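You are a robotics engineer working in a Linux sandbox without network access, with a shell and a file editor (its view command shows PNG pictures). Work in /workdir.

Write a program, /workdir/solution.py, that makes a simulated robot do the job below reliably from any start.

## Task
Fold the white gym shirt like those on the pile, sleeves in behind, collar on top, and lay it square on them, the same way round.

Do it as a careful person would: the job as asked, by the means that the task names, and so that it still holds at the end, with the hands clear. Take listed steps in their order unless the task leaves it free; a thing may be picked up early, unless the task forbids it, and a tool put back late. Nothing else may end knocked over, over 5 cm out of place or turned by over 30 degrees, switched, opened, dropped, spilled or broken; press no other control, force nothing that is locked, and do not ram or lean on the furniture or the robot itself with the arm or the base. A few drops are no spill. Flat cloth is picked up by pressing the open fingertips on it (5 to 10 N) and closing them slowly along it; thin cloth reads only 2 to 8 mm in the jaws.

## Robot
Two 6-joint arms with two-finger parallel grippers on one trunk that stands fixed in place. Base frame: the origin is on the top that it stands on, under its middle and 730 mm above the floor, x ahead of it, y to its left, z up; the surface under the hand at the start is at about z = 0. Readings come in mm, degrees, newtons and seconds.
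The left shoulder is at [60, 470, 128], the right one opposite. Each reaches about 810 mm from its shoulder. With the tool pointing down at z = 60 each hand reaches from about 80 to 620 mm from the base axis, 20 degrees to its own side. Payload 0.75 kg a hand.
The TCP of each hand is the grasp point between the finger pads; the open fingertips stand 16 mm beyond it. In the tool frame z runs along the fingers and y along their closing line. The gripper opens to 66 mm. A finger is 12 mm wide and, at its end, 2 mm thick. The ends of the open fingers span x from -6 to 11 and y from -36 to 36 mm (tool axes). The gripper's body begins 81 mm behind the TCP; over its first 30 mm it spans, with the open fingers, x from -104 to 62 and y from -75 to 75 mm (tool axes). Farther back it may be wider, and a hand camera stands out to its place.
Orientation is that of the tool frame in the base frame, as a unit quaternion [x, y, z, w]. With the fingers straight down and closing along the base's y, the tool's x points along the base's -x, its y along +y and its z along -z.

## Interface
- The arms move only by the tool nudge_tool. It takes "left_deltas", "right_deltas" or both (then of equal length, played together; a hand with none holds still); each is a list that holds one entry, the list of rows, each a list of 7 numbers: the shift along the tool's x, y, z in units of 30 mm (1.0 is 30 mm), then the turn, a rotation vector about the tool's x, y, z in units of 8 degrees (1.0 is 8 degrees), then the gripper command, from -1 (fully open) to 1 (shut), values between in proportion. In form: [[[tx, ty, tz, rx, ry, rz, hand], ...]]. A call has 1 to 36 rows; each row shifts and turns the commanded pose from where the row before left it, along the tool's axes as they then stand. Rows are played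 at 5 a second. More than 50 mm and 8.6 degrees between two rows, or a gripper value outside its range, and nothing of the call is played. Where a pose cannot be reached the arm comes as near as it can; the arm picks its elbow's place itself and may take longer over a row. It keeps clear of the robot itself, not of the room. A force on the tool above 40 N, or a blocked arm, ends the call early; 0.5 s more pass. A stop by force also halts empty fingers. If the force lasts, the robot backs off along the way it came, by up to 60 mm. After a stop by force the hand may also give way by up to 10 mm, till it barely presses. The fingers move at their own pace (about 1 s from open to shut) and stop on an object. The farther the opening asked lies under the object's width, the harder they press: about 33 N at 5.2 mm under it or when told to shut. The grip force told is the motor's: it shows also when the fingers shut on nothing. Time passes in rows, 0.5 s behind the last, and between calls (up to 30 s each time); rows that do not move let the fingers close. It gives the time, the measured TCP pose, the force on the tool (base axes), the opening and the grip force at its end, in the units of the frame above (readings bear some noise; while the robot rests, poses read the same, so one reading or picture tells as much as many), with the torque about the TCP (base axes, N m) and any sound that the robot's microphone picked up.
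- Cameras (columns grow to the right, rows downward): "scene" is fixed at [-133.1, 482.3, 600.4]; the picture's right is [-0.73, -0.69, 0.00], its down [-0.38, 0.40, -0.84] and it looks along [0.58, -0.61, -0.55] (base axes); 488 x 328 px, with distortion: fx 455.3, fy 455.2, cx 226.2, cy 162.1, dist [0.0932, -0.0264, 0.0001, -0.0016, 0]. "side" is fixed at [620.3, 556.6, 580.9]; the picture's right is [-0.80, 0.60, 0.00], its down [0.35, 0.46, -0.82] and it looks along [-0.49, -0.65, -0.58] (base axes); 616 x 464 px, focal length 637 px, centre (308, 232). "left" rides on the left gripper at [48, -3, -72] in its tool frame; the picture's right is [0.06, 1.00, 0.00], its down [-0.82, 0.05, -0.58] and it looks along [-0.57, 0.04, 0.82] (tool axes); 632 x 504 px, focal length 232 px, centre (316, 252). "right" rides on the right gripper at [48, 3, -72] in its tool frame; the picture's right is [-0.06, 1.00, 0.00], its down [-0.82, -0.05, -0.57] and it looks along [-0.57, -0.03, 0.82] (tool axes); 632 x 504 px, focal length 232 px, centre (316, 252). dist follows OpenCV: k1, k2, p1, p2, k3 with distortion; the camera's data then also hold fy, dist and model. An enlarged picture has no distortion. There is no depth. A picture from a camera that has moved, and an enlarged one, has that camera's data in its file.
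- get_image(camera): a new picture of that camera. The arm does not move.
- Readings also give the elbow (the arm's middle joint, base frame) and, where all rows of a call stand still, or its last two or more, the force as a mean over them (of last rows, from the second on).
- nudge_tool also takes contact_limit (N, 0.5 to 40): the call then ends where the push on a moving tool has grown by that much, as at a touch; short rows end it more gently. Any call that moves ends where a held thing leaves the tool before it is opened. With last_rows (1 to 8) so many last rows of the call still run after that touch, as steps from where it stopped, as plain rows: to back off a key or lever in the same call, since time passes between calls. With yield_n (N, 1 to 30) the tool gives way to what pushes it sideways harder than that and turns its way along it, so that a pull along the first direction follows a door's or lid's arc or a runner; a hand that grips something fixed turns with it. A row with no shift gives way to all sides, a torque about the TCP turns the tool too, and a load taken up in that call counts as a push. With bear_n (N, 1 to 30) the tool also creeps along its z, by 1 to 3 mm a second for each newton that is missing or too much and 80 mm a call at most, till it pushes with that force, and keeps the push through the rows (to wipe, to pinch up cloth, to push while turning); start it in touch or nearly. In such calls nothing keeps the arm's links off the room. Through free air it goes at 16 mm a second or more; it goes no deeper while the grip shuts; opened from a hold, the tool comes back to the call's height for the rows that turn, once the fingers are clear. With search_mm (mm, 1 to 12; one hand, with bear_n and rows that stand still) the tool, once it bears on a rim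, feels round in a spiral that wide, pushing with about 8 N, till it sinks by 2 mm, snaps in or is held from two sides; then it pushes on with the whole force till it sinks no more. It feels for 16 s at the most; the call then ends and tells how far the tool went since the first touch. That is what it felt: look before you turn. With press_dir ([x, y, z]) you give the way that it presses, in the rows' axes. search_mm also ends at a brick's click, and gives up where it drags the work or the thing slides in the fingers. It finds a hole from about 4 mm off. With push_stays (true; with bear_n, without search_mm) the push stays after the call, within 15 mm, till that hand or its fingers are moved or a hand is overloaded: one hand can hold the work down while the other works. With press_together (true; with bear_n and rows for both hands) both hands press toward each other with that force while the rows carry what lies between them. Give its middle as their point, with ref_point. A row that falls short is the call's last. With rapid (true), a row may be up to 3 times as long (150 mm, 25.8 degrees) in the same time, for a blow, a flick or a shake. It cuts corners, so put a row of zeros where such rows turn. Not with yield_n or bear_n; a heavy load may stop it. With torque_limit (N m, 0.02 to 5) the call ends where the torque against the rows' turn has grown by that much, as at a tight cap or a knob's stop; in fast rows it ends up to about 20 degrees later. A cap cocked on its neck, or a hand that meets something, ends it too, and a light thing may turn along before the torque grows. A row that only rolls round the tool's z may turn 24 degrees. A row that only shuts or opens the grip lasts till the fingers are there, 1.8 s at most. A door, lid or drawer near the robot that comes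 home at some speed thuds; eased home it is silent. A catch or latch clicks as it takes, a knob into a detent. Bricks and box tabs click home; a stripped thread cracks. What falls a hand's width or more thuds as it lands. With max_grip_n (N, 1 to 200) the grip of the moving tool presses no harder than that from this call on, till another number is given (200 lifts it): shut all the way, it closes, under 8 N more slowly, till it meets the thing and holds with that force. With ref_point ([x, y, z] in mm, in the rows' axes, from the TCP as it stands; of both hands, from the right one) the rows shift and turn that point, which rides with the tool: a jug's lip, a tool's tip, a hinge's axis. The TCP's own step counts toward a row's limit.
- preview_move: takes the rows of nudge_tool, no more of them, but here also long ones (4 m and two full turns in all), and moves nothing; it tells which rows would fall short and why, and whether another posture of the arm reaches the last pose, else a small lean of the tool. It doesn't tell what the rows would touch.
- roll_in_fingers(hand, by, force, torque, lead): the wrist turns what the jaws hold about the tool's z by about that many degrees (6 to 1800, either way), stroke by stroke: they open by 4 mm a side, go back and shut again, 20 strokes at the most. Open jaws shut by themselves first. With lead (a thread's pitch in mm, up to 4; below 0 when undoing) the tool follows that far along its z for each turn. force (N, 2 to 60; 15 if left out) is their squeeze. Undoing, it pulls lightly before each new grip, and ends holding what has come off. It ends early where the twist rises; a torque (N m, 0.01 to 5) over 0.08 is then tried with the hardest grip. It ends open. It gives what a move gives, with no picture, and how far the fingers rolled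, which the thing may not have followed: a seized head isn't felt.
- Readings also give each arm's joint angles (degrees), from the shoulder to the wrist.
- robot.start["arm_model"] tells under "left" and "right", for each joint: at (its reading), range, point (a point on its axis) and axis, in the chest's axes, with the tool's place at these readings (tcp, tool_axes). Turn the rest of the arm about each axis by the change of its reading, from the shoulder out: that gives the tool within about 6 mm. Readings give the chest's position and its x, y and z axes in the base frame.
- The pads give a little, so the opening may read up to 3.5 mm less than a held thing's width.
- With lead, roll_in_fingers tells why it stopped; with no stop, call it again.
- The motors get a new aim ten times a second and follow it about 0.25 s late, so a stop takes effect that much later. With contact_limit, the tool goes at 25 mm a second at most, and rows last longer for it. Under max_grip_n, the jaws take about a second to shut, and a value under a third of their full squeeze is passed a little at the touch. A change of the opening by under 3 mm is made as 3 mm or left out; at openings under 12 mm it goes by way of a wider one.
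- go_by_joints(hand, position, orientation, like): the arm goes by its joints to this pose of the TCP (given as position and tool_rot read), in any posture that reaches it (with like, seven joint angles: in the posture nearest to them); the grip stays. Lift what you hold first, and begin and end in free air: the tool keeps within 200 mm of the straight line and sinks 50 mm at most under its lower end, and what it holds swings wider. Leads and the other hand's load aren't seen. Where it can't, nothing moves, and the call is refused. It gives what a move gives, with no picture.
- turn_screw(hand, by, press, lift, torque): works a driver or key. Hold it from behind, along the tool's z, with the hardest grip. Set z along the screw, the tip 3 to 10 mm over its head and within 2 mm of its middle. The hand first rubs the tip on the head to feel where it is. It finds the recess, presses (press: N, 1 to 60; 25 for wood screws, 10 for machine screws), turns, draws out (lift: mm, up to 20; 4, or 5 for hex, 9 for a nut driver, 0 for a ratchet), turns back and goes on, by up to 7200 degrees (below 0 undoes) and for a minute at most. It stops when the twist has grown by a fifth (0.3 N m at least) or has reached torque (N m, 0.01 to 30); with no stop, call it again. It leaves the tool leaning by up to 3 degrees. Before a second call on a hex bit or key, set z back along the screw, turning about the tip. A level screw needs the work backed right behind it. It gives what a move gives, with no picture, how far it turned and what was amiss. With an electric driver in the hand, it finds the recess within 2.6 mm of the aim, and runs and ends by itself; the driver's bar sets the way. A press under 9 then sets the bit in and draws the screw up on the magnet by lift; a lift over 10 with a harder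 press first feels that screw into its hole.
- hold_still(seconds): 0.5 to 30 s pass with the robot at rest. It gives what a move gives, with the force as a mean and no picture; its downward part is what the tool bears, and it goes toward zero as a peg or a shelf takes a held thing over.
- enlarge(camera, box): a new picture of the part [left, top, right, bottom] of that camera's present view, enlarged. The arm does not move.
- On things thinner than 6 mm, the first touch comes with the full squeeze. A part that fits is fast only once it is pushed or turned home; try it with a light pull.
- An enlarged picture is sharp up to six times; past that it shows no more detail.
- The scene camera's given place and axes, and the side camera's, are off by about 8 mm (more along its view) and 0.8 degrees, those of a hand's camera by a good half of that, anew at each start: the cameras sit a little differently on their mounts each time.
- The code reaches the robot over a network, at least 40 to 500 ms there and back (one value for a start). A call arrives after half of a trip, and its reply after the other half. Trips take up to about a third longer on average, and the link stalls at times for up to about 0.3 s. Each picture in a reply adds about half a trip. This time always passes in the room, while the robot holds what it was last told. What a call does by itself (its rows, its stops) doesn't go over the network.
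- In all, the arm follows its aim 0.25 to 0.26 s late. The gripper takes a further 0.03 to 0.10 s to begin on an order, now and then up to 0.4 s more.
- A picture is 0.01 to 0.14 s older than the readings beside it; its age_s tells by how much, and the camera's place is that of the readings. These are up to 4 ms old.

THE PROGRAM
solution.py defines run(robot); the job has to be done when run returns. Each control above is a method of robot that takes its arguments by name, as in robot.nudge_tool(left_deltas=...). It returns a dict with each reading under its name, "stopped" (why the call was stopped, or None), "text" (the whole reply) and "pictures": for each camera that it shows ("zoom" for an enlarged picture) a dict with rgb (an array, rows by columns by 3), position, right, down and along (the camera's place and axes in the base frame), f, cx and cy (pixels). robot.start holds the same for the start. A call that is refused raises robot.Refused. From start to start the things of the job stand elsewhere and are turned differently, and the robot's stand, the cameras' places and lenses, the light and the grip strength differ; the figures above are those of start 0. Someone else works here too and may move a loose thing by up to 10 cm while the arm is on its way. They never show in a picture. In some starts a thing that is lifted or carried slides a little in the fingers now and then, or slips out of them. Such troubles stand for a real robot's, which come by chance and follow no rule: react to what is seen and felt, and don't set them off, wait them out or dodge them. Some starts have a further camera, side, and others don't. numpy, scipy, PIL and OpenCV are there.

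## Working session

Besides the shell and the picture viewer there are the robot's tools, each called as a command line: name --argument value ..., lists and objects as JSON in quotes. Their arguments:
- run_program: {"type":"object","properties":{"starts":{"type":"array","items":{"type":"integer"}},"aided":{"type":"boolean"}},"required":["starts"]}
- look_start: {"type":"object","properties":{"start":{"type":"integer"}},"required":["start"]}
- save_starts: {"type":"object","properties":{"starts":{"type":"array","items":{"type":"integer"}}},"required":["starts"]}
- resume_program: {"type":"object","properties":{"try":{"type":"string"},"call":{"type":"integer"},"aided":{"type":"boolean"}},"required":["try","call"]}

Start 0 reads:
t: 0.0
left_position: [365.6, 338.7, 266.0]
left_tool_rot: [0.002, 1.0, 0.002, -0.004]
left_ft_force: [0.1, 0.8, 0.4]
left_moment: [-0.01, 0.0, -0.02]
left_grip_width: 66.1
left_finger_force: 0.1
left_joint angles: [23.3, -4.4, 0.0, 87.9, -0.1, 97.1, 23.1]
left_elbow: [93.2, 456.1, 431.9]
right_position: [349.4, -55.4, 205.7]
right_tool_rot: [-0.001, 1.0, -0.006, -0.004]
right_ft_force: [-0.5, -0.3, -0.4]
right_moment: [0.0, -0.02, 0.01]
right_grip_width: 66.1
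right_finger_force: 0.1
right_joint angles: [55.1, 33.4, 0.0, 45.1, 0.1, 102.4, 55.0]
right_elbow: [182.9, -293.9, 346.0]
chest position: [0.2, -0.0, 128.2]
chest axes: [[1.0, 0.0, 0.0], [0.0, 1.0, 0.0], [0.0, 0.0, 1.0]]
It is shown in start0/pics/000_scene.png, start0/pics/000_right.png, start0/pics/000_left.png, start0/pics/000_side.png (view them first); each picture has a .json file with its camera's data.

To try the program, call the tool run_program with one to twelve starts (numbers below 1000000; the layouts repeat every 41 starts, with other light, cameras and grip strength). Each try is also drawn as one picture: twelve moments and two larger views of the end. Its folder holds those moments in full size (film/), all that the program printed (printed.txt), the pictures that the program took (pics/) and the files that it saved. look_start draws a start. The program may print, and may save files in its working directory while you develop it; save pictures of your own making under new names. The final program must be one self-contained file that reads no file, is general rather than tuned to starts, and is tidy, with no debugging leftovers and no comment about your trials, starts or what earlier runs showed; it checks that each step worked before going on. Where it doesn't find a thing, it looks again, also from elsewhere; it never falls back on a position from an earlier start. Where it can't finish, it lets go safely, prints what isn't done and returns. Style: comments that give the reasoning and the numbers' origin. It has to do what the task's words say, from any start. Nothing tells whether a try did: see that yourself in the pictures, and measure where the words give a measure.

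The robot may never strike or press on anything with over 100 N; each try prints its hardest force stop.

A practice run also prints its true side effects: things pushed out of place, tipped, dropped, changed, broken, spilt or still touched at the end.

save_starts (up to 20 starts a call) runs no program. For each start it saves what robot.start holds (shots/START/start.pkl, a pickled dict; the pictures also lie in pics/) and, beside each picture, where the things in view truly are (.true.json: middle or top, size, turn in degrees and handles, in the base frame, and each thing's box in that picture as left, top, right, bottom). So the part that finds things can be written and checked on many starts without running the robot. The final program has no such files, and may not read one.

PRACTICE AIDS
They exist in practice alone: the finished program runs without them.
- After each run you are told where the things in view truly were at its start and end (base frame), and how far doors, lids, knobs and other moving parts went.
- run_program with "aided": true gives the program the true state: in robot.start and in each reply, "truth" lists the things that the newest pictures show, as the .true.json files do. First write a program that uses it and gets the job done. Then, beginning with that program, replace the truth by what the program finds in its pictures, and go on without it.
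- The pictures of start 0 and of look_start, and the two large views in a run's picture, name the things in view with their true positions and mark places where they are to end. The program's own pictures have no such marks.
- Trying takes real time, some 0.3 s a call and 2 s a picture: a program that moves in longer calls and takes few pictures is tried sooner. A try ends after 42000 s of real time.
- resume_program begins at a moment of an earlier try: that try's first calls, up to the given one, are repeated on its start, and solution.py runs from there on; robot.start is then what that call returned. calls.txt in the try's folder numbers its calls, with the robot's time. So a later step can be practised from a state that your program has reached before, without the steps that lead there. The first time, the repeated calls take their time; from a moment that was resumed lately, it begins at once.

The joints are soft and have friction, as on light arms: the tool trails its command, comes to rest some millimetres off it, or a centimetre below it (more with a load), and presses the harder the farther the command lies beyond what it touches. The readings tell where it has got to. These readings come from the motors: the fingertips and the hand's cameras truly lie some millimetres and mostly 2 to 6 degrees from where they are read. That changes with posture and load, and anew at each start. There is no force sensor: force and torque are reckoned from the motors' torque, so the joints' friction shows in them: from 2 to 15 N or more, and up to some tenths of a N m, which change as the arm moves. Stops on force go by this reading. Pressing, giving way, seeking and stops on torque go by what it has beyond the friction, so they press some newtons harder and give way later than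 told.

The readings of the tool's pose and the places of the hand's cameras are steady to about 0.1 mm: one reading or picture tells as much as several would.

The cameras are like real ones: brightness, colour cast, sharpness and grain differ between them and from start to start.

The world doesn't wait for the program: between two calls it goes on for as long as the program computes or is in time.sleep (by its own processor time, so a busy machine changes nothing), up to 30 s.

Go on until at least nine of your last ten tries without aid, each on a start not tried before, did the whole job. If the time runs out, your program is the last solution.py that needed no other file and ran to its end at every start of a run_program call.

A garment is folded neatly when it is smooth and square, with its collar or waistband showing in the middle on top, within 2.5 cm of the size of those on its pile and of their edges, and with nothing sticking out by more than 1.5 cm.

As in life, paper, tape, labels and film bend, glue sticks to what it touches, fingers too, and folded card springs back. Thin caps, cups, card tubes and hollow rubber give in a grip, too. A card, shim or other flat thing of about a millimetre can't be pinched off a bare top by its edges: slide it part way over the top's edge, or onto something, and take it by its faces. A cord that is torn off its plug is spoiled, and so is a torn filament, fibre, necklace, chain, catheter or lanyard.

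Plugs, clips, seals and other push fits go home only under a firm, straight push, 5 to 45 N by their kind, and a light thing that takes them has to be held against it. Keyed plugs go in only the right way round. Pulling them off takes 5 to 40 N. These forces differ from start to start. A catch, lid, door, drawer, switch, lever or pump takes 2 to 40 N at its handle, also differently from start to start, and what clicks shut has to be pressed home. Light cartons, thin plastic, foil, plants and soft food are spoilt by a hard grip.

```bash
cd /workdir; ls -laR . | head -50; cat start0/pics/*.json; nproc; free -g; python3 -c "import numpy, scipy, cv2, PIL; print(numpy.__version__, scipy.__version__, cv2.__version__, PIL.__version__)"
```

```text
.:
total 16
drwxr-xr-x  4 agent agent 4096 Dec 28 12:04 .
drwxr-xr-x 22 root  root  4096 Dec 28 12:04 ..
drwxr-xr-x  2 agent agent 4096 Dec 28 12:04 pics
drwxr-xr-x  3 agent agent 4096 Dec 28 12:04 start0

./pics:
total 8
drwxr-xr-x 2 agent agent 4096 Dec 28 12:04 .
drwxr-xr-x 4 agent agent 4096 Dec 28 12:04 ..

./start0:
total 12
drwxr-xr-x 3 agent agent 4096 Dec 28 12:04 .
drwxr-xr-x 4 agent agent 4096 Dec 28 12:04 ..
drwxr-xr-x 2 agent agent 4096 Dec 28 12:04 pics

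./start0/pics:
total 1376
drwxr-xr-x 2 agent agent   4096 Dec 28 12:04 .
drwxr-xr-x 3 agent agent   4096 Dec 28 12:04 ..
-rw-r--r-- 1 agent agent    194 Jan  1  1970 000_left.json
-rw-r--r-- 1 agent agent 333600 Jan  1  1970 000_left.png
-rw-r--r-- 1 agent agent    197 Jan  1  1970 000_right.json
-rw-r--r-- 1 agent agent 406651 Jan  1  1970 000_right.png
-rw-r--r-- 1 agent agent    276 Jan  1  1970 000_scene.json
-rw-r--r-- 1 agent agent 231923 Jan  1  1970 000_scene.png
-rw-r--r-- 1 agent agent    195 Jan  1  1970 000_side.json
-rw-r--r-- 1 agent agent 401568 Jan  1  1970 000_side.png
{"position": [318.1, 334.8, 338.3], "right": [-0.058, 0.9983, 0.0067], "down": [0.8213, 0.0439, 0.5688], "along": [0.5676, 0.0385, -0.8224], "f": 231.9, "cx": 316.0, "cy": 252.0, "age_s": 0.035}{"position": [302.2, -51.9, 278.5], "right": [0.0571, 0.9983, -0.0123], "down": [0.8219, -0.0401, 0.5681], "along": [0.5667, -0.0425, -0.8228], "f": 231.9, "cx": 316.0, "cy": 252.0, "age_s": 0.015}{"position": [-133.1, 482.3, 600.4], "right": [-0.7256, -0.6881, 0.0], "down": [-0.3763, 0.3968, -0.8372], "along": [0.5761, -0.6075, -0.5469], "f": 455.3, "cx": 226.2, "cy": 162.1, "fy": 455.2, "dist": [0.0932, -0.0264, 0.0001, -0.0016, 0], "model": "radial", "age_s": 0.064}{"position": [620.3, 556.6, 580.9], "right": [-0.8001, 0.5999, 0.0], "down": [0.3464, 0.4621, -0.8164], "along": [-0.4897, -0.6532, -0.5775], "f": 637.4, "cx": 308.0, "cy": 232.0, "age_s": 0.078}2
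               total        used        free      shared  buff/cache   available
Mem:               3           0           3           0           0           3
Swap:              0           0           0
2.3.5 1.16.1 4.12.0 12.3.0
```

View /workdir/start0/pics/000_scene.png

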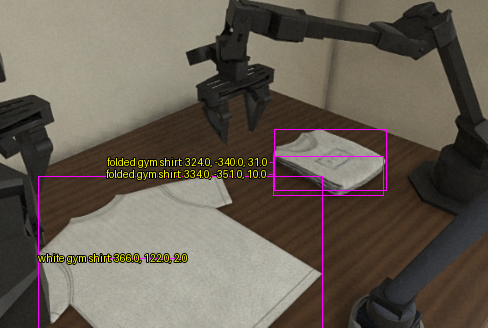

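View /workdir/start0/pics/000_side.png

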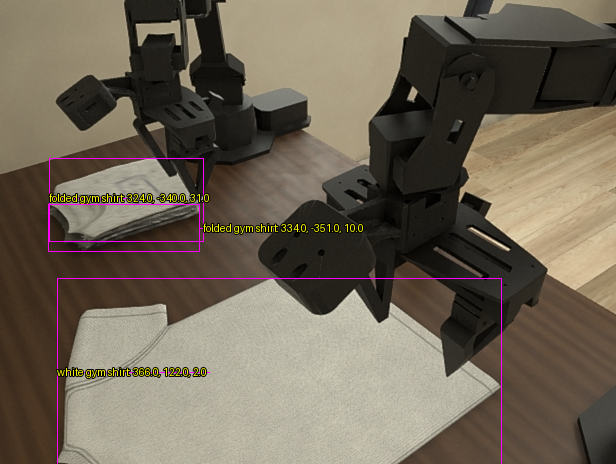

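View /workdir/start0/pics/000_left.png

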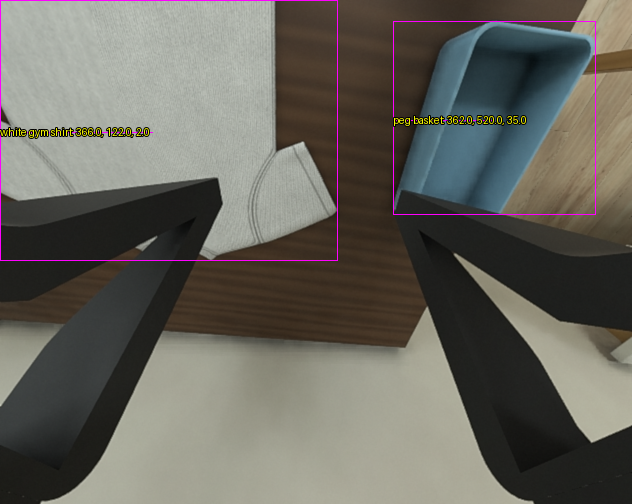

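View /workdir/start0/pics/000_right.png

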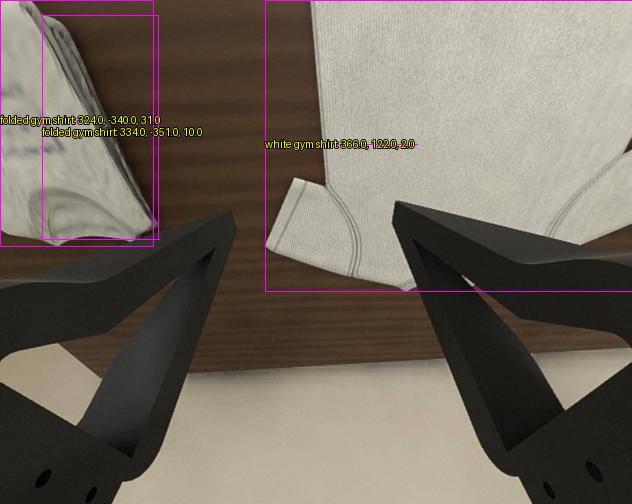

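save_starts --starts '[0,1,2,3,4,5,6,7,8,9,10,11,12,13,14,15,16,17,18,19]'

```text
shots/0: start.pkl, pics/000_scene.true.json, pics/000_right.true.json, pics/000_left.true.json, pics/000_side.true.json
shots/1: start.pkl, pics/000_scene.true.json, pics/000_right.true.json, pics/000_left.true.json, pics/000_side.true.json
shots/2: start.pkl, pics/000_scene.true.json, pics/000_right.true.json, pics/000_left.true.json, pics/000_side.true.json
shots/3: start.pkl, pics/000_scene.true.json, pics/000_right.true.json, pics/000_left.true.json, pics/000_side.true.json
shots/4: start.pkl, pics/000_scene.true.json, pics/000_right.true.json, pics/000_left.true.json, pics/000_side.true.json
shots/5: start.pkl, pics/000_scene.true.json, pics/000_right.true.json, pics/000_left.true.json, pics/000_side.true.json
shots/6: start.pkl, pics/000_scene.true.json, pics/000_right.true.json, pics/000_left.true.json, pics/000_side.true.json
shots/7: start.pkl, pics/000_scene.true.json, pics/000_right.true.json, pics/000_left.true.json, pics/000_side.true.json
shots/8: start.pkl, pics/000_scene.true.json, pics/000_right.true.json, pics/000_left.true.json, pics/000_side.true.json
shots/9: start.pkl, pics/000_scene.true.json, pics/000_right.true.json, pics/000_left.true.json, pics/000_side.true.json
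shots/10: start.pkl, pics/000_scene.true.json, pics/000_right.true.json, pics/000_left.true.json, pics/000_side.true.json
shots/11: start.pkl, pics/000_scene.true.json, pics/000_right.true.json, pics/000_left.true.json, pics/000_side.true.json
shots/12: start.pkl, pics/000_scene.true.json, pics/000_right.true.json, pics/000_left.true.json, pics/000_side.true.json
shots/13: start.pkl, pics/000_scene.true.json, pics/000_right.true.json, pics/000_left.true.json, pics/000_side.true.json
shots/14: start.pkl, pics/000_scene.true.json, pics/000_right.true.json, pics/000_left.true.json, pics/000_side.true.json
shots/15: start.pkl, pics/000_scene.true.json, pics/000_right.true.json, pics/000_left.true.json, pics/000_side.true.json
shots/16: start.pkl, pics/000_scene.true.json, pics/000_right.true.json, pics/000_left.true.json, pics/000_side.true.json
shots/17: start.pkl, pics/000_scene.true.json, pics/000_right.true.json, pics/000_left.true.json, pics/000_side.true.json
shots/18: start.pkl, pics/000_scene.true.json, pics/000_right.true.json, pics/000_left.true.json, pics/000_side.true.json
shots/19: start.pkl, pics/000_scene.true.json, pics/000_right.true.json, pics/000_left.true.json, pics/000_side.true.json
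```

look_start --start 1

```text
t: 0.0
left_position: [415.7, 295.6, 207.7]
left_tool_rot: [0.0, 1.0, 0.003, -0.005]
left_ft_force: [-1.0, 0.8, 0.2]
left_moment: [0.0, 0.03, 0.02]
left_grip_width: 66.0
left_finger_force: 0.0
left_joint angles: [26.1, 7.6, 0.0, 84.4, 0.0, 88.7, 26.1]
left_elbow: [149.0, 427.2, 418.0]
right_position: [345.9, -76.0, 205.9]
right_tool_rot: [-0.001, 1.0, -0.006, -0.004]
right_ft_force: [0.7, -0.8, -0.9]
right_moment: [0.04, -0.02, 0.01]
right_grip_width: 66.0
right_finger_force: 0.1
right_joint angles: [54.0, 27.7, 0.0, 54.7, 0.0, 98.5, 53.9]
right_elbow: [173.1, -314.1, 365.8]
chest position: [-0.1, 0.0, 128.0]
chest axes: [[1.0, 0.0, 0.0], [0.0, 1.0, 0.0], [0.0, 0.0, 1.0]]
pictures: runs/002_start1/pics/000_scene.png, runs/002_start1/pics/000_right.png, runs/002_start1/pics/000_left.png, runs/002_start1/pics/000_side.png
```

```bash
cd /workdir; ls shots/0 shots/0/pics; cat shots/0/pics/000_scene.true.json; echo; cat shots/0/pics/000_left.true.json; echo; python3 -c "
import pickle
d=pickle.load(open('shots/0/start.pkl','rb'))
for k,v in d.items():
    if k=='pictures':
        for c,p in v.items(): print(c,{a:(b.shape if a=='rgb' else b) for a,b in p.items()})
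    else: print(k,':',v)
"
```

```text
shots/0:
pics
start.pkl

shots/0/pics:
000_left.json
000_left.png
000_left.true.json
000_right.json
000_right.png
000_right.true.json
000_scene.json
000_scene.png
000_scene.true.json
000_side.json
000_side.png
000_side.true.json
{"time_s": 0.0, "things": [{"name": "white gym shirt", "centre": [366.0, 122.0, 2.0], "corners": [[478.0, 376.0, 3.0], [133.0, 286.0, 2.0], [137.0, -47.0, 2.0], [484.0, -129.0, 3.0]], "top_z": 8.0, "own_corners": [[137.0, -47.0, 2.0], [133.0, 286.0, 2.0], [478.0, 376.0, 3.0], [484.0, -129.0, 3.0]], "lies_open": 1.0, "neck": [569.0, 125.0, 2.0], "box": [38, 176, 322, 339]}, {"name": "peg basket", "centre": [362.0, 520.0, 35.0], "size": [110.0, 200.0, 70.0], "yaw": -90.0, "tilt": 0, "foot_top_z": [0.0, 70.0]}, {"name": "folded gym shirt", "centre": [324.0, -340.0, 31.0], "size": [189.0, 229.0, 21.0], "yaw": -93.0, "tilt": 0, "foot_top_z": [21.0, 42.0], "box": [274, 129, 386, 190]}, {"name": "folded gym shirt", "centre": [334.0, -351.0, 10.0], "size": [189.0, 229.0, 21.0], "yaw": -95.0, "tilt": 0, "foot_top_z": [-2.0, 22.0], "box": [273, 156, 383, 195]}]}
{"time_s": 0.0, "things": [{"name": "white gym shirt", "centre": [366.0, 122.0, 2.0], "corners": [[478.0, 376.0, 3.0], [133.0, 286.0, 2.0], [137.0, -47.0, 2.0], [484.0, -129.0, 3.0]], "top_z": 8.0, "own_corners": [[137.0, -47.0, 2.0], [133.0, 286.0, 2.0], [478.0, 376.0, 3.0], [484.0, -129.0, 3.0]], "lies_open": 1.0, "neck": [569.0, 125.0, 2.0], "box": [0, 0, 337, 260]}, {"name": "peg basket", "centre": [362.0, 520.0, 35.0], "size": [110.0, 200.0, 70.0], "yaw": -90.0, "tilt": 0, "foot_top_z": [0.0, 70.0], "box": [393, 21, 595, 214]}, {"name": "folded gym shirt", "centre": [324.0, -340.0, 31.0], "size": [189.0, 229.0, 21.0], "yaw": -93.0, "tilt": 0, "foot_top_z":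 [21.0, 42.0]}, {"name": "folded gym shirt", "centre": [334.0, -351.0, 10.0], "size": [189.0, 229.0, 21.0], "yaw": -95.0, "tilt": 0, "foot_top_z": [-2.0, 22.0]}]}
stopped : None
text : t: 0.0
left_position: [365.6, 338.7, 266.0]
left_tool_rot: [0.002, 1.0, 0.002, -0.004]
left_ft_force: [0.1, 0.8, 0.4]
left_moment: [-0.01, 0.0, -0.02]
left_grip_width: 66.1
left_finger_force: 0.1
left_joint angles: [23.3, -4.4, 0.0, 87.9, -0.1, 97.1, 23.1]
left_elbow: [93.2, 456.1, 431.9]
right_position: [349.4, -55.4, 205.7]
right_tool_rot: [-0.001, 1.0, -0.006, -0.004]
right_ft_force: [-0.5, -0.3, -0.4]
right_moment: [0.0, -0.02, 0.01]
right_grip_width: 66.1
right_finger_force: 0.1
right_joint angles: [55.1, 33.4, 0.0, 45.1, 0.1, 102.4, 55.0]
right_elbow: [182.9, -293.9, 346.0]
chest position: [0.2, -0.0, 128.2]
chest axes: [[1.0, 0.0, 0.0], [0.0, 1.0, 0.0], [0.0, 0.0, 1.0]]
t : 0.0
left_position : [365.6, 338.7, 266.0]
left_tool_rot : [0.002, 1.0, 0.002, -0.004]
left_ft_force : [0.1, 0.8, 0.4]
left_moment : [-0.01, 0.0, -0.02]
left_grip_width : 66.1
left_finger_force : 0.1
left_joint angles : [23.3, -4.4, 0.0, 87.9, -0.1, 97.1, 23.1]
left_elbow : [93.2, 456.1, 431.9]
right_position : [349.4, -55.4, 205.7]
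right_tool_rot : [-0.001, 1.0, -0.006, -0.004]
right_ft_force : [-0.5, -0.3, -0.4]
right_moment : [0.0, -0.02, 0.01]
right_grip_width : 66.1
right_finger_force : 0.1
right_joint angles : [55.1, 33.4, 0.0, 45.1, 0.1, 102.4, 55.0]
right_elbow : [182.9, -293.9, 346.0]
chest position : [0.2, -0.0, 128.2]
chest axes : [[1.0, 0.0, 0.0], [0.0, 1.0, 0.0], [0.0, 0.0, 1.0]]
scene {'position': array([-133.1,  482.3,  600.4]), 'right': array([-0.7256, -0.6881,  0.    ]), 'down': array([-0.3763,  0.3968, -0.8372]), 'along': array([ 0.5761, -0.6075, -0.5469]), 'f': 455.3, 'cx': 226.2, 'cy': 162.1, 'fy': 455.2, 'dist': array([ 0.0932, -0.0264,  0.0001, -0.0016,  0.    ]), 'model': 'radial', 'age_s': 0.064, 'rgb': (328, 488, 3)}
right {'position': array([302.2, -51.9, 278.5]), 'right': array([ 0.0571,  0.9983, -0.0123]), 'down': array([ 0.8219, -0.0401,  0.5681]), 'along': array([ 0.5667, -0.0425, -0.8228]), 'f': 231.9, 'cx': 316.0, 'cy': 252.0, 'age_s': 0.015, 'rgb': (504, 632, 3)}
left {'position': array([318.1, 334.8, 338.3]), 'right': array([-0.058 ,  0.9983,  0.0067]), 'down': array([0.8213, 0.0439, 0.5688]), 'along': array([ 0.5676,  0.0385, -0.8224]), 'f': 231.9, 'cx': 316.0, 'cy': 252.0, 'age_s': 0.035, 'rgb': (504, 632, 3)}
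side {'position': array([620.3, 556.6, 580.9]), 'right': array([-0.8001,  0.5999,  0.    ]), 'down': array([ 0.3464,  0.4621, -0.8164]), 'along': array([-0.4897, -0.6532, -0.5775]), 'f': 637.4, 'cx': 308.0, 'cy': 232.0, 'age_s': 0.078, 'rgb': (464, 616, 3)}
arm_model : {'left': {'at': [23.31, -4.38, 0.0, 87.88, -0.11, 97.1, 23.08], 'range': [[-175.0, 175.0], [-104.0, 70.0], [0.0, 0.0], [2.0, 178.0], [-175.0, 175.0], [-105.0, 126.0], [-175.0, 175.0]], 'point': [[60.0, 470.0, -48.0], [60.0, 470.0, 0.0], [60.0, 470.0, 0.0], [93.5, 455.6, 303.7], [276.0, 377.0, 326.4], [367.2, 337.7, 337.7], [366.3, 338.3, 233.0]], 'axis': [[0.0, 0.0, -1.0], [0.3956, 0.9184, 0.0], [0.0, 0.0, 0.0], [0.3956, 0.9184, 0.0], [-0.9125, 0.3931, -0.1133], [0.3954, 0.9185, 0.0019], [0.0088, -0.0059, 0.9999]], 'slides': [False, False, False, False, False, False, False], 'tcp': [365.5, 338.8, 138.0], 'tool_axes': [[-1.0, 0.0029, 0.008], [0.003, 1.0, 0.0058], [-0.008, 0.0059, -1.0]]}, 'right': {'at': [55.07, 33.42, 0.0, 45.07, 0.05, 102.38, 54.96], 'range': [[-175.0, 175.0], [-104.0, 70.0], [0.0, 0.0], [2.0, 178.0], [-175.0, 175.0], [-105.0, 126.0], [-175.0, 175.0]], 'point': [[60.0, -470.0, -48.0], [60.0, -470.0, 0.0], [60.0, -470.0, 0.0], [183.1, -293.8, 217.6], [295.3, -133.1, 257.5], [351.4, -52.8, 277.5], [350.4, -54.0, 172.7]], 'axis': [[0.0, 0.0, 1.0], [-0.8199, 0.5726, 0.0], [0.0, 0.0, 0.0], [-0.8199, 0.5726, 0.0], [0.5611, 0.8034, 0.1995], [-0.82, 0.5724, 0.0009], [-0.0095, -0.012, -0.9999]], 'slides': [False, False, False, False, False, False, False], 'tcp': [349.6, -55.2, 77.8], 'tool_axes': [[-1.0, -0.0013, 0.0087], [-0.0014, 0.9999, -0.012], [-0.0087, -0.012, -0.9999]]}}
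```

save_starts --starts '[20,21,22,23,24,25,26,27,28,29,30,31,32,33,34,35,36,37,38,39]'

```text
shots/20: start.pkl, pics/000_scene.true.json, pics/000_right.true.json, pics/000_left.true.json, pics/000_side.true.json
shots/21: start.pkl, pics/000_scene.true.json, pics/000_right.true.json, pics/000_left.true.json, pics/000_side.true.json
shots/22: start.pkl, pics/000_scene.true.json, pics/000_right.true.json, pics/000_left.true.json, pics/000_side.true.json
shots/23: start.pkl, pics/000_scene.true.json, pics/000_right.true.json, pics/000_left.true.json, pics/000_side.true.json
shots/24: start.pkl, pics/000_scene.true.json, pics/000_right.true.json, pics/000_left.true.json, pics/000_side.true.json
shots/25: start.pkl, pics/000_scene.true.json, pics/000_right.true.json, pics/000_left.true.json, pics/000_side.true.json
shots/26: start.pkl, pics/000_scene.true.json, pics/000_right.true.json, pics/000_left.true.json, pics/000_side.true.json
shots/27: start.pkl, pics/000_scene.true.json, pics/000_right.true.json, pics/000_left.true.json, pics/000_side.true.json
shots/28: start.pkl, pics/000_scene.true.json, pics/000_right.true.json, pics/000_left.true.json, pics/000_side.true.json
shots/29: start.pkl, pics/000_scene.true.json, pics/000_right.true.json, pics/000_left.true.json, pics/000_side.true.json
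shots/30: start.pkl, pics/000_scene.true.json, pics/000_right.true.json, pics/000_left.true.json, pics/000_side.true.json
shots/31: start.pkl, pics/000_scene.true.json, pics/000_right.true.json, pics/000_left.true.json, pics/000_side.true.json
shots/32: start.pkl, pics/000_scene.true.json, pics/000_right.true.json, pics/000_left.true.json, pics/000_side.true.json
shots/33: start.pkl, pics/000_scene.true.json, pics/000_right.true.json, pics/000_left.true.json, pics/000_side.true.json
shots/34: start.pkl, pics/000_scene.true.json, pics/000_right.true.json, pics/000_left.true.json, pics/000_side.true.json
shots/35: start.pkl, pics/000_scene.true.json, pics/000_right.true.json, pics/000_left.true.json, pics/000_side.true.json
shots/36: start.pkl, pics/000_scene.true.json, pics/000_right.true.json, pics/000_left.true.json, pics/000_side.true.json
shots/37: start.pkl, pics/000_scene.true.json, pics/000_right.true.json, pics/000_left.true.json, pics/000_side.true.json
shots/38: start.pkl, pics/000_scene.true.json, pics/000_right.true.json, pics/000_left.true.json, pics/000_side.true.json
shots/39: start.pkl, pics/000_scene.true.json, pics/000_right.true.json, pics/000_left.true.json, pics/000_side.true.json
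```

```bash
cd /workdir; cat > tools_overview.py <<'E'
import pickle, json, glob, numpy as np, cv2
for s in range(40):
    d=pickle.load(open(f'shots/{s}/start.pkl','rb'))
    th={}
    things=[]
    for f in glob.glob(f'shots/{s}/pics/*.true.json'):
        for t in json.load(open(f))['things']:
            k=(t['name'],tuple(t['centre']))
            if k not in th: th[k]=t
    print('== ',s,list(d['pictures']), 'L',d['left_position'],'R',d['right_position'],'scene',d['pictures']['scene']['position'], d['pictures']['scene']['rgb'].shape[:2], d['arm_model']['left']['point'][1])
    for k,t in th.items():
        if 'corners' in t:
            oc=np.array(t['own_corners']); n=np.array(t['neck']); hm=(oc[0]+oc[1])/2
            ax=n-hm
            print('   ',t['name'],t['centre'],'hemw %.0f len %.0f span %.0f ang %.0f'%(np.linalg.norm(oc[0]-oc[1]),np.linalg.norm(ax),np.linalg.norm(oc[2]-oc[3]),np.degrees(np.arctan2(ax[1],ax[0]))),'hem',hm[:2],'neck',n[:2])
        else: print('   ',t['name'],t['centre'],t.get('size'),t.get('yaw'),t.get('foot_top_z'))
E
python3 tools_overview.py
```

```text
==  0 ['scene', 'right', 'left', 'side'] L [365.6, 338.7, 266.0] R [349.4, -55.4, 205.7] scene [-133.1  482.3  600.4] (328, 488) [60.0, 470.0, 0.0]
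    white gym shirt [366.0, 122.0, 2.0] hemw 333 len 434 span 505 ang 1 hem [135.  119.5] neck [569. 125.]
    peg basket [362.0, 520.0, 35.0] [110.0, 200.0, 70.0] -90.0 [0.0, 70.0]
    folded gym shirt [324.0, -340.0, 31.0] [189.0, 229.0, 21.0] -93.0 [21.0, 42.0]
    folded gym shirt [334.0, -351.0, 10.0] [189.0, 229.0, 21.0] -95.0 [-2.0, 22.0]
==  1 ['scene', 'right', 'left', 'side'] L [415.7, 295.6, 207.7] R [345.9, -76.0, 205.9] scene [-191.6  490.4  536.9] (328, 488) [60.0, 470.0, 0.0]
    white gym shirt [416.0, 35.0, 2.0] hemw 333 len 434 span 504 ang 9 hem [187.5  -2.5] neck [616.  68.]
    peg basket [312.0, 470.0, 35.0] [110.0, 200.0, 70.0] -90.0 [0.0, 70.0]
    folded gym shirt [399.0, -407.0, 31.0] [189.0, 229.0, 21.0] -75.0 [21.0, 42.0]
    folded gym shirt [413.0, -406.0, 10.0] [189.0, 229.0, 21.0] -78.0 [-2.0, 22.0]
==  2 ['scene', 'right', 'left', 'side'] L [306.5, 333.9, 247.9] R [395.5, -469.5, 204.8] scene [-301.8  290.6  744.3] (328, 488) [60.0, 470.0, 0.0]
    white gym shirt [376.0, 120.0, 2.0] hemw 333 len 434 span 504 ang 2 hem [145.  110.5] neck [579. 129.]
    folded gym shirt [218.0, -269.0, 31.0] [189.0, 229.0, 21.0] -92.0 [21.0, 42.0]
    peg basket [312.0, 570.0, 35.0] [110.0, 200.0, 70.0] -90.0 [0.0, 70.0]
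    folded gym shirt [228.0, -280.0, 10.0] [189.0, 229.0, 21.0] -95.0 [-2.0, 22.0]
==  3 ['scene', 'right', 'left', 'side'] L [347.3, 233.6, 260.3] R [339.1, -100.6, 206.1] scene [  28.8 -336.   677.1] (328, 488) [60.0, 470.0, 0.0]
    white gym shirt [386.0, 15.0, 2.0] hemw 333 len 434 span 504 ang 7 hem [156.5 -14. ] neck [587.  40.]
    peg basket [312.0, 470.0, 35.0] [110.0, 200.0, 70.0] -90.0 [0.0, 70.0]
    folded gym shirt [328.0, -445.0, 31.0] [189.0, 229.0, 21.0] -98.0 [21.0, 42.0]
    folded gym shirt [337.0, -460.0, 10.0] [189.0, 229.0, 21.0] -100.0 [-2.0, 22.0]
==  4 ['scene', 'right', 'left', 'side'] L [400.8, 346.1, 262.5] R [347.2, -69.5, 205.6] scene [  47.8 -402.2  544.7] (328, 488) [60.0, 470.0, 0.0]
    white gym shirt [424.0, 106.0, 2.0] hemw 332 len 435 span 504 ang -8 hem [195.  139.5] neck [625.  77.]
    folded gym shirt [276.0, -285.0, 31.0] [189.0, 229.0, 21.0] -98.0 [21.0, 42.0]
    peg basket [362.0, 520.0, 35.0] [110.0, 200.0, 70.0] -90.0 [0.0, 70.0]
    folded gym shirt [284.0, -300.0, 10.0] [189.0, 229.0, 21.0] -101.0 [-2.0, 22.0]
==  5 ['scene', 'right', 'left', 'side'] L [388.3, 272.9, 207.5] R [277.3, -83.7, 206.8] scene [-69.1 336.6 684.3] (328, 488) [60.0, 470.0, 0.0]
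    white gym shirt [437.0, 92.0, 2.0] hemw 333 len 434 span 504 ang -2 hem [206.   99.5] neck [640.  85.]
    peg basket [362.0, 470.0, 35.0] [110.0, 200.0, 70.0] -90.0 [0.0, 70.0]
    folded gym shirt [331.0, -371.0, 31.0] [189.0, 229.0, 21.0] -96.0 [21.0, 42.0]
    folded gym shirt [340.0, -385.0, 10.0] [189.0, 229.0, 21.0] -98.0 [-2.0, 22.0]
==  6 ['scene', 'right', 'left', 'side'] L [362.2, 210.1, 208.1] R [349.3, -57.1, 205.8] scene [-201.7  446.   520. ] (328, 488) [60.0, 470.0, 0.0]
    white gym shirt [371.0, 56.0, 2.0] hemw 333 len 434 span 505 ang -22 hem [155.5 141.5] neck [559. -19.]
    peg basket [312.0, 470.0, 35.0] [110.0, 200.0, 70.0] -90.0 [0.0, 70.0]
    folded gym shirt [395.0, -409.0, 31.0] [189.0, 229.0, 21.0] -76.0 [21.0, 42.0]
    folded gym shirt [408.0, -407.0, 10.0] [189.0, 229.0, 21.0] -78.0 [-2.0, 22.0]
==  7 ['scene', 'right', 'left', 'side'] L [359.4, 312.6, 270.7] R [346.2, -74.6, 205.8] scene [  16.8 -309.4  624.9] (328, 488) [60.0, 470.0, 0.0]
    white gym shirt [379.0, 98.0, 2.0] hemw 332 len 434 span 504 ang 1 hem [148.  94.] neck [582. 102.]
    folded gym shirt [291.0, -322.0, 31.0] [189.0, 229.0, 21.0] -115.0 [21.0, 42.0]
    peg basket [362.0, 520.0, 35.0] [110.0, 200.0, 70.0] -90.0 [0.0, 70.0]
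    folded gym shirt [295.0, -328.0, 10.0] [189.0, 229.0, 21.0] -118.0 [-2.0, 22.0]
==  8 ['scene', 'right', 'left', 'side'] L [309.7, 282.1, 295.6] R [348.9, -60.5, 205.6] scene [672.2 411.1 596.4] (328, 488) [60.0, 470.0, 0.0]
    white gym shirt [376.0, 100.0, 2.0] hemw 333 len 435 span 504 ang 8 hem [147.  66.] neck [577. 130.]
    folded gym shirt [275.0, -315.0, 31.0] [189.0, 229.0, 21.0] -73.0 [21.0, 42.0]
    folded gym shirt [288.0, -315.0, 10.0] [189.0, 229.0, 21.0] -76.0 [-2.0, 22.0]
    peg basket [362.0, 520.0, 35.0] [110.0, 200.0, 70.0] -90.0 [0.0, 70.0]
==  9 ['scene', 'right', 'left', 'side'] L [397.3, 368.3, 251.8] R [289.9, 9.7, 204.8] scene [-140.4  482.1  649.6] (328, 488) [60.0, 470.0, 0.0]
    white gym shirt [399.0, 128.0, 2.0] hemw 333 len 434 span 505 ang -11 hem [171.5 170.5] neck [598.  91.]
    peg basket [312.0, 570.0, 35.0] [110.0, 200.0, 70.0] -90.0 [0.0, 70.0]
    folded gym shirt [370.0, -293.0, 31.0] [189.0, 229.0, 21.0] -96.0 [21.0, 42.0]
    folded gym shirt [379.0, -307.0, 10.0] [189.0, 229.0, 21.0] -99.0 [-2.0, 22.0]
==  10 ['scene', 'right', 'left', 'side'] L [361.6, 338.1, 263.8] R [395.8, -469.9, 204.3] scene [-138.2  304.5  833.5] (328, 488) [60.0, 470.0, 0.0]
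    white gym shirt [414.0, 177.0, 2.0] hemw 332 len 434 span 505 ang 8 hem [185.  144.5] neck [615. 205.]
    folded gym shirt [238.0, -241.0, 31.0] [189.0, 229.0, 21.0] -109.0 [21.0, 42.0]
    peg basket [362.0, 570.0, 35.0] [110.0, 200.0, 70.0] -90.0 [0.0, 70.0]
    folded gym shirt [244.0, -250.0, 10.0] [189.0, 229.0, 21.0] -112.0 [-2.0, 22.0]
==  11 ['scene', 'right', 'left', 'side'] L [288.8, 205.8, 274.0] R [352.6, -33.5, 204.9] scene [-191.4  392.1  525.4] (328, 488) [60.0, 470.0, 0.0]
    white gym shirt [416.0, 111.0, 2.0] hemw 333 len 434 span 505 ang -24 hem [204.5 207. ] neck [600.  28.]
    folded gym shirt [178.0, -245.0, 31.0] [189.0, 229.0, 21.0] -94.0 [21.0, 42.0]
    folded gym shirt [188.0, -257.0, 10.0] [189.0, 229.0, 21.0] -97.0 [-2.0, 22.0]
    peg basket [362.0, 520.0, 35.0] [110.0, 200.0, 70.0] -90.0 [0.0, 70.0]
==  12 ['scene', 'right', 'left', 'side'] L [403.2, 435.9, 282.0] R [395.9, -469.9, 204.3] scene [ 594.3 -690.3  716.2] (328, 488) [60.0, 470.0, 0.0]
    white gym shirt [365.0, 170.0, 2.0] hemw 334 len 435 span 505 ang 21 hem [148.  89.] neck [555. 242.]
    peg basket [312.0, 570.0, 35.0] [110.0, 200.0, 70.0] -90.0 [0.0, 70.0]
    folded gym shirt [259.0, -235.0, 31.0] [189.0, 229.0, 21.0] -82.0 [21.0, 42.0]
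    folded gym shirt [273.0, -236.0, 10.0] [189.0, 229.0, 21.0] -84.0 [-2.0, 22.0]
==  13 ['scene', 'right', 'left', 'side'] L [339.7, 243.4, 238.8] R [289.9, -15.7, 206.0] scene [ 614.  -293.8  554. ] (328, 488) [60.0, 470.0, 0.0]
    white gym shirt [373.0, 74.0, 2.0] hemw 333 len 435 span 504 ang 6 hem [142.5  50.5] neck [575.  94.]
    peg basket [362.0, 520.0, 35.0] [110.0, 200.0, 70.0] -90.0 [0.0, 70.0]
    folded gym shirt [295.0, -388.0, 31.0] [189.0, 229.0, 21.0] -98.0 [21.0, 42.0]
    folded gym shirt [304.0, -403.0, 10.0] [189.0, 229.0, 21.0] -101.0 [-2.0, 22.0]
==  14 ['scene', 'right', 'left', 'side'] L [309.0, 282.9, 337.0] R [283.0, -62.0, 206.5] scene [-43.1 505.6 629.4] (328, 488) [60.0, 470.0, 0.0]
    white gym shirt [347.0, 102.0, 2.0] hemw 333 len 435 span 505 ang -8 hem [117.5 134. ] neck [548.  75.]
    folded gym shirt [246.0, -242.0, 31.0] [189.0, 229.0, 21.0] -67.0 [21.0, 42.0]
    folded gym shirt [259.0, -245.0, 10.0] [189.0, 229.0, 21.0] -70.0 [-2.0, 22.0]
    peg basket [362.0, 520.0, 35.0] [110.0, 200.0, 70.0] -90.0 [0.0, 70.0]
==  15 ['scene', 'right', 'left', 'side'] L [332.6, 254.6, 280.0] R [353.4, -23.5, 205.0] scene [-130.5  432.   613.1] (328, 488) [60.0, 470.0, 0.0]
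    white gym shirt [319.0, 147.0, 2.0] hemw 332 len 435 span 505 ang -7 hem [ 89. 174.] neck [521. 124.]
    folded gym shirt [331.0, -289.0, 31.0] [189.0, 229.0, 21.0] -74.0 [21.0, 42.0]
    folded gym shirt [345.0, -288.0, 10.0] [189.0, 229.0, 21.0] -77.0 [-2.0, 22.0]
    peg basket [312.0, 520.0, 35.0] [110.0, 200.0, 70.0] -90.0 [0.0, 70.0]
==  16 ['scene', 'right', 'left', 'side'] L [332.3, 310.1, 231.7] R [283.4, -59.3, 206.6] scene [-86.7 345.2 680.6] (328, 488) [60.0, 470.0, 0.0]
    white gym shirt [355.0, 66.0, 2.0] hemw 333 len 434 span 505 ang 1 hem [124.   63.5] neck [558.  69.]
    folded gym shirt [279.0, -260.0, 31.0] [189.0, 229.0, 21.0] -77.0 [21.0, 42.0]
    folded gym shirt [292.0, -259.0, 10.0] [189.0, 229.0, 21.0] -80.0 [-2.0, 22.0]
    peg basket [362.0, 520.0, 35.0] [110.0, 200.0, 70.0] -90.0 [0.0, 70.0]
==  17 ['scene', 'right', 'left', 'side'] L [335.5, 434.1, 314.1] R [289.7, 2.6, 205.1] scene [-390.9  662.7  926.9] (328, 488) [60.0, 470.0, 0.0]
    white gym shirt [290.0, 126.0, 2.0] hemw 333 len 434 span 504 ang 8 hem [60.5 95. ] neck [491. 153.]
    peg basket [312.0, 570.0, 35.0] [110.0, 200.0, 70.0] -90.0 [0.0, 70.0]
    folded gym shirt [139.0, -260.0, 31.0] [189.0, 229.0, 21.0] -98.0 [21.0, 42.0]
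    folded gym shirt [148.0, -276.0, 10.0] [189.0, 229.0, 21.0] -101.0 [-2.0, 22.0]
==  18 ['scene', 'right', 'left', 'side'] L [340.6, 243.1, 207.7] R [343.8, -83.9, 206.8] scene [ -64.7 -384.1  556.4] (328, 488) [60.0, 470.0, 0.0]
    white gym shirt [374.0, 39.0, 2.0] hemw 333 len 435 span 505 ang -16 hem [151.5 104. ] neck [569. -17.]
    peg basket [312.0, 470.0, 35.0] [110.0, 200.0, 70.0] -90.0 [0.0, 70.0]
    folded gym shirt [363.0, -354.0, 31.0] [189.0, 229.0, 21.0] -86.0 [21.0, 42.0]
    folded gym shirt [376.0, -359.0, 10.0] [189.0, 229.0, 21.0] -89.0 [-2.0, 22.0]
==  19 ['scene', 'right', 'left', 'side'] L [275.3, 223.7, 299.6] R [353.0, -27.9, 205.6] scene [671.  388.2 612. ] (328, 488) [60.0, 470.0, 0.0]
    white gym shirt [371.0, 116.0, 2.0] hemw 333 len 435 span 506 ang -10 hem [143. 156.] neck [571.  81.]
    folded gym shirt [211.0, -263.0, 31.0] [189.0, 229.0, 21.0] -104.0 [21.0, 42.0]
    folded gym shirt [218.0, -275.0, 10.0] [189.0, 229.0, 21.0] -106.0 [-2.0, 22.0]
    peg basket [362.0, 570.0, 35.0] [110.0, 200.0, 70.0] -90.0 [0.0, 70.0]
==  20 ['scene', 'right', 'left', 'side'] L [351.7, 227.3, 254.1] R [395.9, -469.8, 250.3] scene [-103.3  169.8  841.6] (328, 488) [60.0, 470.0, 0.0]
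    white gym shirt [344.0, 62.0, 2.0] hemw 333 len 434 span 504 ang -2 hem [113.   71.5] neck [547.  53.]
    folded gym shirt [274.0, -377.0, 31.0] [189.0, 229.0, 21.0] -79.0 [21.0, 42.0]
    folded gym shirt [288.0, -376.0, 10.0] [189.0, 229.0, 21.0] -82.0 [-2.0, 22.0]
    peg basket [362.0, 520.0, 35.0] [110.0, 200.0, 70.0] -90.0 [0.0, 70.0]
==  21 ['scene', 'right', 'left', 'side'] L [337.8, 356.2, 315.9] R [289.7, -12.7, 205.4] scene [628.4 554.  614.2] (328, 488) [60.0, 470.0, 0.0]
    white gym shirt [356.0, 144.0, 2.0] hemw 333 len 434 span 504 ang -12 hem [130.  193.5] neck [554. 100.]
    folded gym shirt [298.0, -245.0, 31.0] [189.0, 229.0, 21.0] -100.0 [21.0, 42.0]
    folded gym shirt [306.0, -259.0, 10.0] [189.0, 229.0, 21.0] -102.0 [-2.0, 22.0]
    peg basket [362.0, 570.0, 35.0] [110.0, 200.0, 70.0] -90.0 [0.0, 70.0]
==  22 ['scene', 'right', 'left', 'side'] L [320.3, 151.4, 244.3] R [344.8, -82.1, 205.4] scene [ 640.1 -380.8  544.4] (328, 488) [60.0, 470.0, 0.0]
    white gym shirt [429.0, 44.0, 2.0] hemw 333 len 435 span 505 ang -9 hem [200.   78.5] neck [630.  14.]
    folded gym shirt [310.0, -362.0, 31.0] [189.0, 229.0, 21.0] -88.0 [21.0, 42.0]
    folded gym shirt [321.0, -370.0, 10.0] [189.0, 229.0, 21.0] -91.0 [-2.0, 22.0]
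    peg basket [362.0, 470.0, 35.0] [110.0, 200.0, 70.0] -90.0 [0.0, 70.0]
==  23 ['scene', 'right', 'left', 'side'] L [334.1, 252.6, 232.2] R [347.5, -67.5, 206.5] scene [ -3.4 369.7 697.9] (328, 488) [60.0, 470.0, 0.0]
    white gym shirt [342.0, 111.0, 2.0] hemw 333 len 434 span 504 ang 17 hem [120.5  42. ] neck [535. 171.]
    folded gym shirt [322.0, -308.0, 31.0] [189.0, 229.0, 21.0] -118.0 [21.0, 42.0]
    folded gym shirt [326.0, -315.0, 10.0] [189.0, 229.0, 21.0] -120.0 [-2.0, 22.0]
    peg basket [362.0, 520.0, 35.0] [110.0, 200.0, 70.0] -90.0 [0.0, 70.0]
==  24 ['scene', 'right', 'left', 'side'] L [312.0, 279.9, 317.7] R [348.7, -60.7, 205.3] scene [  37.4 -411.   521.8] (328, 488) [60.0, 470.0, 0.0]
    white gym shirt [343.0, 118.0, 2.0] hemw 333 len 435 span 506 ang -12 hem [116. 165.] neck [542.  77.]
    folded gym shirt [435.0, -301.0, 31.0] [189.0, 229.0, 21.0] -102.0 [21.0, 42.0]
    folded gym shirt [443.0, -314.0, 10.0] [189.0, 229.0, 21.0] -104.0 [-2.0, 22.0]
    peg basket [362.0, 520.0, 35.0] [110.0, 200.0, 70.0] -90.0 [0.0, 70.0]
==  25 ['scene', 'right', 'left', 'side'] L [288.7, 205.9, 287.8] R [330.9, -125.4, 207.1] scene [ 623.4 -401.2  500. ] (328, 488) [60.0, 470.0, 0.0]
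    white gym shirt [362.0, 65.0, 2.0] hemw 332 len 434 span 505 ang -25 hem [151.5 162. ] neck [546. -19.]
    folded gym shirt [321.0, -415.0, 31.0] [189.0, 229.0, 21.0] -108.0 [21.0, 42.0]
    folded gym shirt [327.0, -424.0, 10.0] [189.0, 229.0, 21.0] -111.0 [-2.0, 22.0]
    peg basket [362.0, 470.0, 35.0] [110.0, 200.0, 70.0] -90.0 [0.0, 70.0]
==  26 ['scene', 'right', 'left', 'side'] L [344.5, 238.0, 247.4] R [347.8, -66.5, 205.3] scene [-64.7 372.9 668.1] (328, 488) [60.0, 470.0, 0.0]
    white gym shirt [456.0, 48.0, 2.0] hemw 333 len 435 span 505 ang 2 hem [224.5  39.5] neck [659.  56.]
    folded gym shirt [398.0, -356.0, 31.0] [189.0, 229.0, 21.0] -99.0 [21.0, 42.0]
    peg basket [362.0, 520.0, 35.0] [110.0, 200.0, 70.0] -90.0 [0.0, 70.0]
    folded gym shirt [406.0, -371.0, 10.0] [189.0, 229.0, 21.0] -102.0 [-2.0, 22.0]
==  27 ['scene', 'right', 'left', 'side'] L [425.3, 280.6, 207.3] R [341.8, -94.6, 226.8] scene [-49.3 416.1 702. ] (328, 488) [60.0, 470.0, 0.0]
    white gym shirt [311.0, 72.0, 2.0] hemw 332 len 435 span 505 ang -3 hem [80. 83.] neck [514.  62.]
    peg basket [312.0, 470.0, 35.0] [110.0, 200.0, 70.0] -90.0 [0.0, 70.0]
    folded gym shirt [315.0, -386.0, 31.0] [189.0, 229.0, 21.0] -80.0 [21.0, 42.0]
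    folded gym shirt [328.0, -385.0, 10.0] [189.0, 229.0, 21.0] -83.0 [-2.0, 22.0]
==  28 ['scene', 'right', 'left', 'side'] L [295.4, 195.8, 295.9] R [344.6, -81.8, 233.1] scene [665.1 284.1 664.1] (328, 488) [60.0, 470.0, 0.0]
    white gym shirt [404.0, 129.0, 2.0] hemw 334 len 434 span 504 ang 11 hem [177.   83.5] neck [603. 169.]
    folded gym shirt [211.0, -249.0, 31.0] [189.0, 229.0, 21.0] -77.0 [21.0, 42.0]
    folded gym shirt [225.0, -248.0, 10.0] [189.0, 229.0, 21.0] -79.0 [-2.0, 22.0]
    peg basket [362.0, 520.0, 35.0] [110.0, 200.0, 70.0] -90.0 [0.0, 70.0]
==  29 ['scene', 'right', 'left', 'side'] L [355.0, 222.1, 240.5] R [287.2, -40.0, 234.0] scene [656.  165.6 697.7] (328, 488) [60.0, 470.0, 0.0]
    white gym shirt [339.0, 84.0, 2.0] hemw 333 len 435 span 505 ang -8 hem [109.5 116. ] neck [540.  57.]
    peg basket [362.0, 520.0, 35.0] [110.0, 200.0, 70.0] -90.0 [0.0, 70.0]
    folded gym shirt [401.0, -396.0, 31.0] [189.0, 229.0, 21.0] -62.0 [21.0, 42.0]
    folded gym shirt [413.0, -401.0, 10.0] [189.0, 229.0, 21.0] -65.0 [-2.0, 22.0]
==  30 ['scene', 'right', 'left', 'side'] L [336.2, 249.6, 208.2] R [337.7, -106.2, 206.7] scene [-144.8  472.6  552.8] (328, 488) [60.0, 470.0, 0.0]
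    white gym shirt [327.0, 107.0, 2.0] hemw 333 len 435 span 505 ang 2 hem [ 95.5 100.5] neck [530. 113.]
    peg basket [312.0, 470.0, 35.0] [110.0, 200.0, 70.0] -90.0 [0.0, 70.0]
    folded gym shirt [337.0, -442.0, 31.0] [189.0, 229.0, 21.0] -112.0 [21.0, 42.0]
    folded gym shirt [342.0, -448.0, 10.0] [189.0, 229.0, 21.0] -115.0 [-2.0, 22.0]
==  31 ['scene', 'right', 'left', 'side'] L [412.9, 424.9, 238.3] R [289.9, 2.1, 205.5] scene [-477.8  721.   674.3] (328, 488) [60.0, 470.0, 0.0]
    white gym shirt [421.0, 177.0, 2.0] hemw 333 len 434 span 505 ang -8 hem [192. 210.] neck [622. 148.]
    peg basket [362.0, 570.0, 35.0] [110.0, 200.0, 70.0] -90.0 [0.0, 70.0]
    folded gym shirt [396.0, -267.0, 31.0] [189.0, 229.0, 21.0] -108.0 [21.0, 42.0]
    folded gym shirt [402.0, -277.0, 10.0] [189.0, 229.0, 21.0] -110.0 [-2.0, 22.0]
==  32 ['scene', 'right', 'left', 'side'] L [367.5, 426.7, 282.8] R [289.8, -4.3, 205.0] scene [ 379.9 -324.3  619.5] (328, 488) [60.0, 470.0, 0.0]
    white gym shirt [380.0, 185.0, 2.0] hemw 333 len 435 span 505 ang 14 hem [155.  128.5] neck [577. 233.]
    folded gym shirt [168.0, -194.0, 31.0] [189.0, 229.0, 21.0] -120.0 [21.0, 42.0]
    peg basket [312.0, 570.0, 35.0] [110.0, 200.0, 70.0] -90.0 [0.0, 70.0]
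    folded gym shirt [171.0, -202.0, 10.0] [189.0, 229.0, 21.0] -122.0 [-2.0, 22.0]
==  33 ['scene', 'right', 'left', 'side'] L [362.5, 335.1, 259.5] R [350.4, -52.3, 205.6] scene [-67.5 382.  701.5] (328, 488) [60.0, 470.0, 0.0]
    white gym shirt [332.0, 103.0, 2.0] hemw 333 len 435 span 505 ang -16 hem [109.5 168. ] neck [527.  47.]
    peg basket [362.0, 520.0, 35.0] [110.0, 200.0, 70.0] -90.0 [0.0, 70.0]
    folded gym shirt [288.0, -297.0, 31.0] [189.0, 229.0, 21.0] -81.0 [21.0, 42.0]
    folded gym shirt [301.0, -297.0, 10.0] [189.0, 229.0, 21.0] -83.0 [-2.0, 22.0]
==  34 ['scene', 'right', 'left', 'side'] L [319.4, 364.4, 309.5] R [353.4, -26.5, 205.6] scene [ 580.6 -227.8  634.6] (328, 488) [60.0, 470.0, 0.0]
    white gym shirt [378.0, 128.0, 2.0] hemw 333 len 435 span 505 ang -2 hem [146.5 136.5] neck [581. 120.]
    folded gym shirt [211.0, -167.0, 31.0] [189.0, 229.0, 21.0] -68.0 [21.0, 42.0]
    folded gym shirt [224.0, -169.0, 10.0] [189.0, 229.0, 21.0] -71.0 [-2.0, 22.0]
    peg basket [362.0, 570.0, 35.0] [110.0, 200.0, 70.0] -90.0 [0.0, 70.0]
==  35 ['scene', 'right', 'left', 'side'] L [369.6, 312.5, 232.7] R [348.9, -59.6, 205.4] scene [-175.5  450.5  541.9] (328, 488) [60.0, 470.0, 0.0]
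    white gym shirt [365.0, 84.0, 2.0] hemw 333 len 434 span 505 ang 11 hem [137.5  40.5] neck [564. 123.]
    peg basket [362.0, 520.0, 35.0] [110.0, 200.0, 70.0] -90.0 [0.0, 70.0]
    folded gym shirt [386.0, -349.0, 31.0] [189.0, 229.0, 21.0] -83.0 [21.0, 42.0]
    folded gym shirt [400.0, -351.0, 10.0] [189.0, 229.0, 21.0] -86.0 [-2.0, 22.0]
==  36 ['scene', 'right', 'left', 'side'] L [287.9, 207.4, 315.3] R [349.2, -59.5, 206.1] scene [ 640.1 -247.2  610.6] (328, 488) [60.0, 470.0, 0.0]
    white gym shirt [342.0, 80.0, 2.0] hemw 333 len 435 span 504 ang 4 hem [111.  65.] neck [545.  92.]
    folded gym shirt [210.0, -239.0, 31.0] [189.0, 229.0, 21.0] -62.0 [21.0, 42.0]
    folded gym shirt [222.0, -244.0, 10.0] [189.0, 229.0, 21.0] -64.0 [-2.0, 22.0]
    peg basket [362.0, 520.0, 35.0] [110.0, 200.0, 70.0] -90.0 [0.0, 70.0]
==  37 ['scene', 'right', 'left', 'side'] L [294.7, 196.8, 290.8] R [284.1, -56.6, 236.6] scene [ 497.3 -459.5  523.2] (328, 488) [60.0, 470.0, 0.0]
    white gym shirt [435.0, 48.0, 2.0] hemw 333 len 434 span 504 ang -4 hem [204.  65.] neck [637.  34.]
    folded gym shirt [191.0, -239.0, 31.0] [189.0, 229.0, 21.0] -98.0 [21.0, 42.0]
    folded gym shirt [199.0, -254.0, 10.0] [189.0, 229.0, 21.0] -101.0 [-2.0, 22.0]
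    peg basket [362.0, 520.0, 35.0] [110.0, 200.0, 70.0] -90.0 [0.0, 70.0]
==  38 ['scene', 'right', 'left', 'side'] L [280.0, 217.4, 324.0] R [287.8, -36.3, 242.9] scene [ 207.8 -351.5  666.6] (328, 488) [60.0, 470.0, 0.0]
    white gym shirt [416.0, 43.0, 2.0] hemw 333 len 434 span 505 ang 3 hem [185.   32.5] neck [619.  53.]
    folded gym shirt [287.0, -295.0, 31.0] [189.0, 229.0, 21.0] -95.0 [21.0, 42.0]
    folded gym shirt [297.0, -308.0, 10.0] [189.0, 229.0, 21.0] -98.0 [-2.0, 22.0]
    peg basket [362.0, 520.0, 35.0] [110.0, 200.0, 70.0] -90.0 [0.0, 70.0]
==  39 ['scene', 'right', 'left', 'side'] L [361.7, 210.9, 207.5] R [345.1, -77.2, 205.7] scene [  52.7 -365.8  650.7] (328, 488) [60.0, 470.0, 0.0]
    white gym shirt [401.0, 69.0, 2.0] hemw 333 len 435 span 505 ang 3 hem [169.5  57.5] neck [604.  80.]
    folded gym shirt [321.0, -321.0, 31.0] [189.0, 229.0, 21.0] -92.0 [21.0, 42.0]
    folded gym shirt [331.0, -331.0, 10.0] [189.0, 229.0, 21.0] -94.0 [-2.0, 22.0]
    peg basket [312.0, 470.0, 35.0] [110.0, 200.0, 70.0] -90.0 [0.0, 70.0]
```

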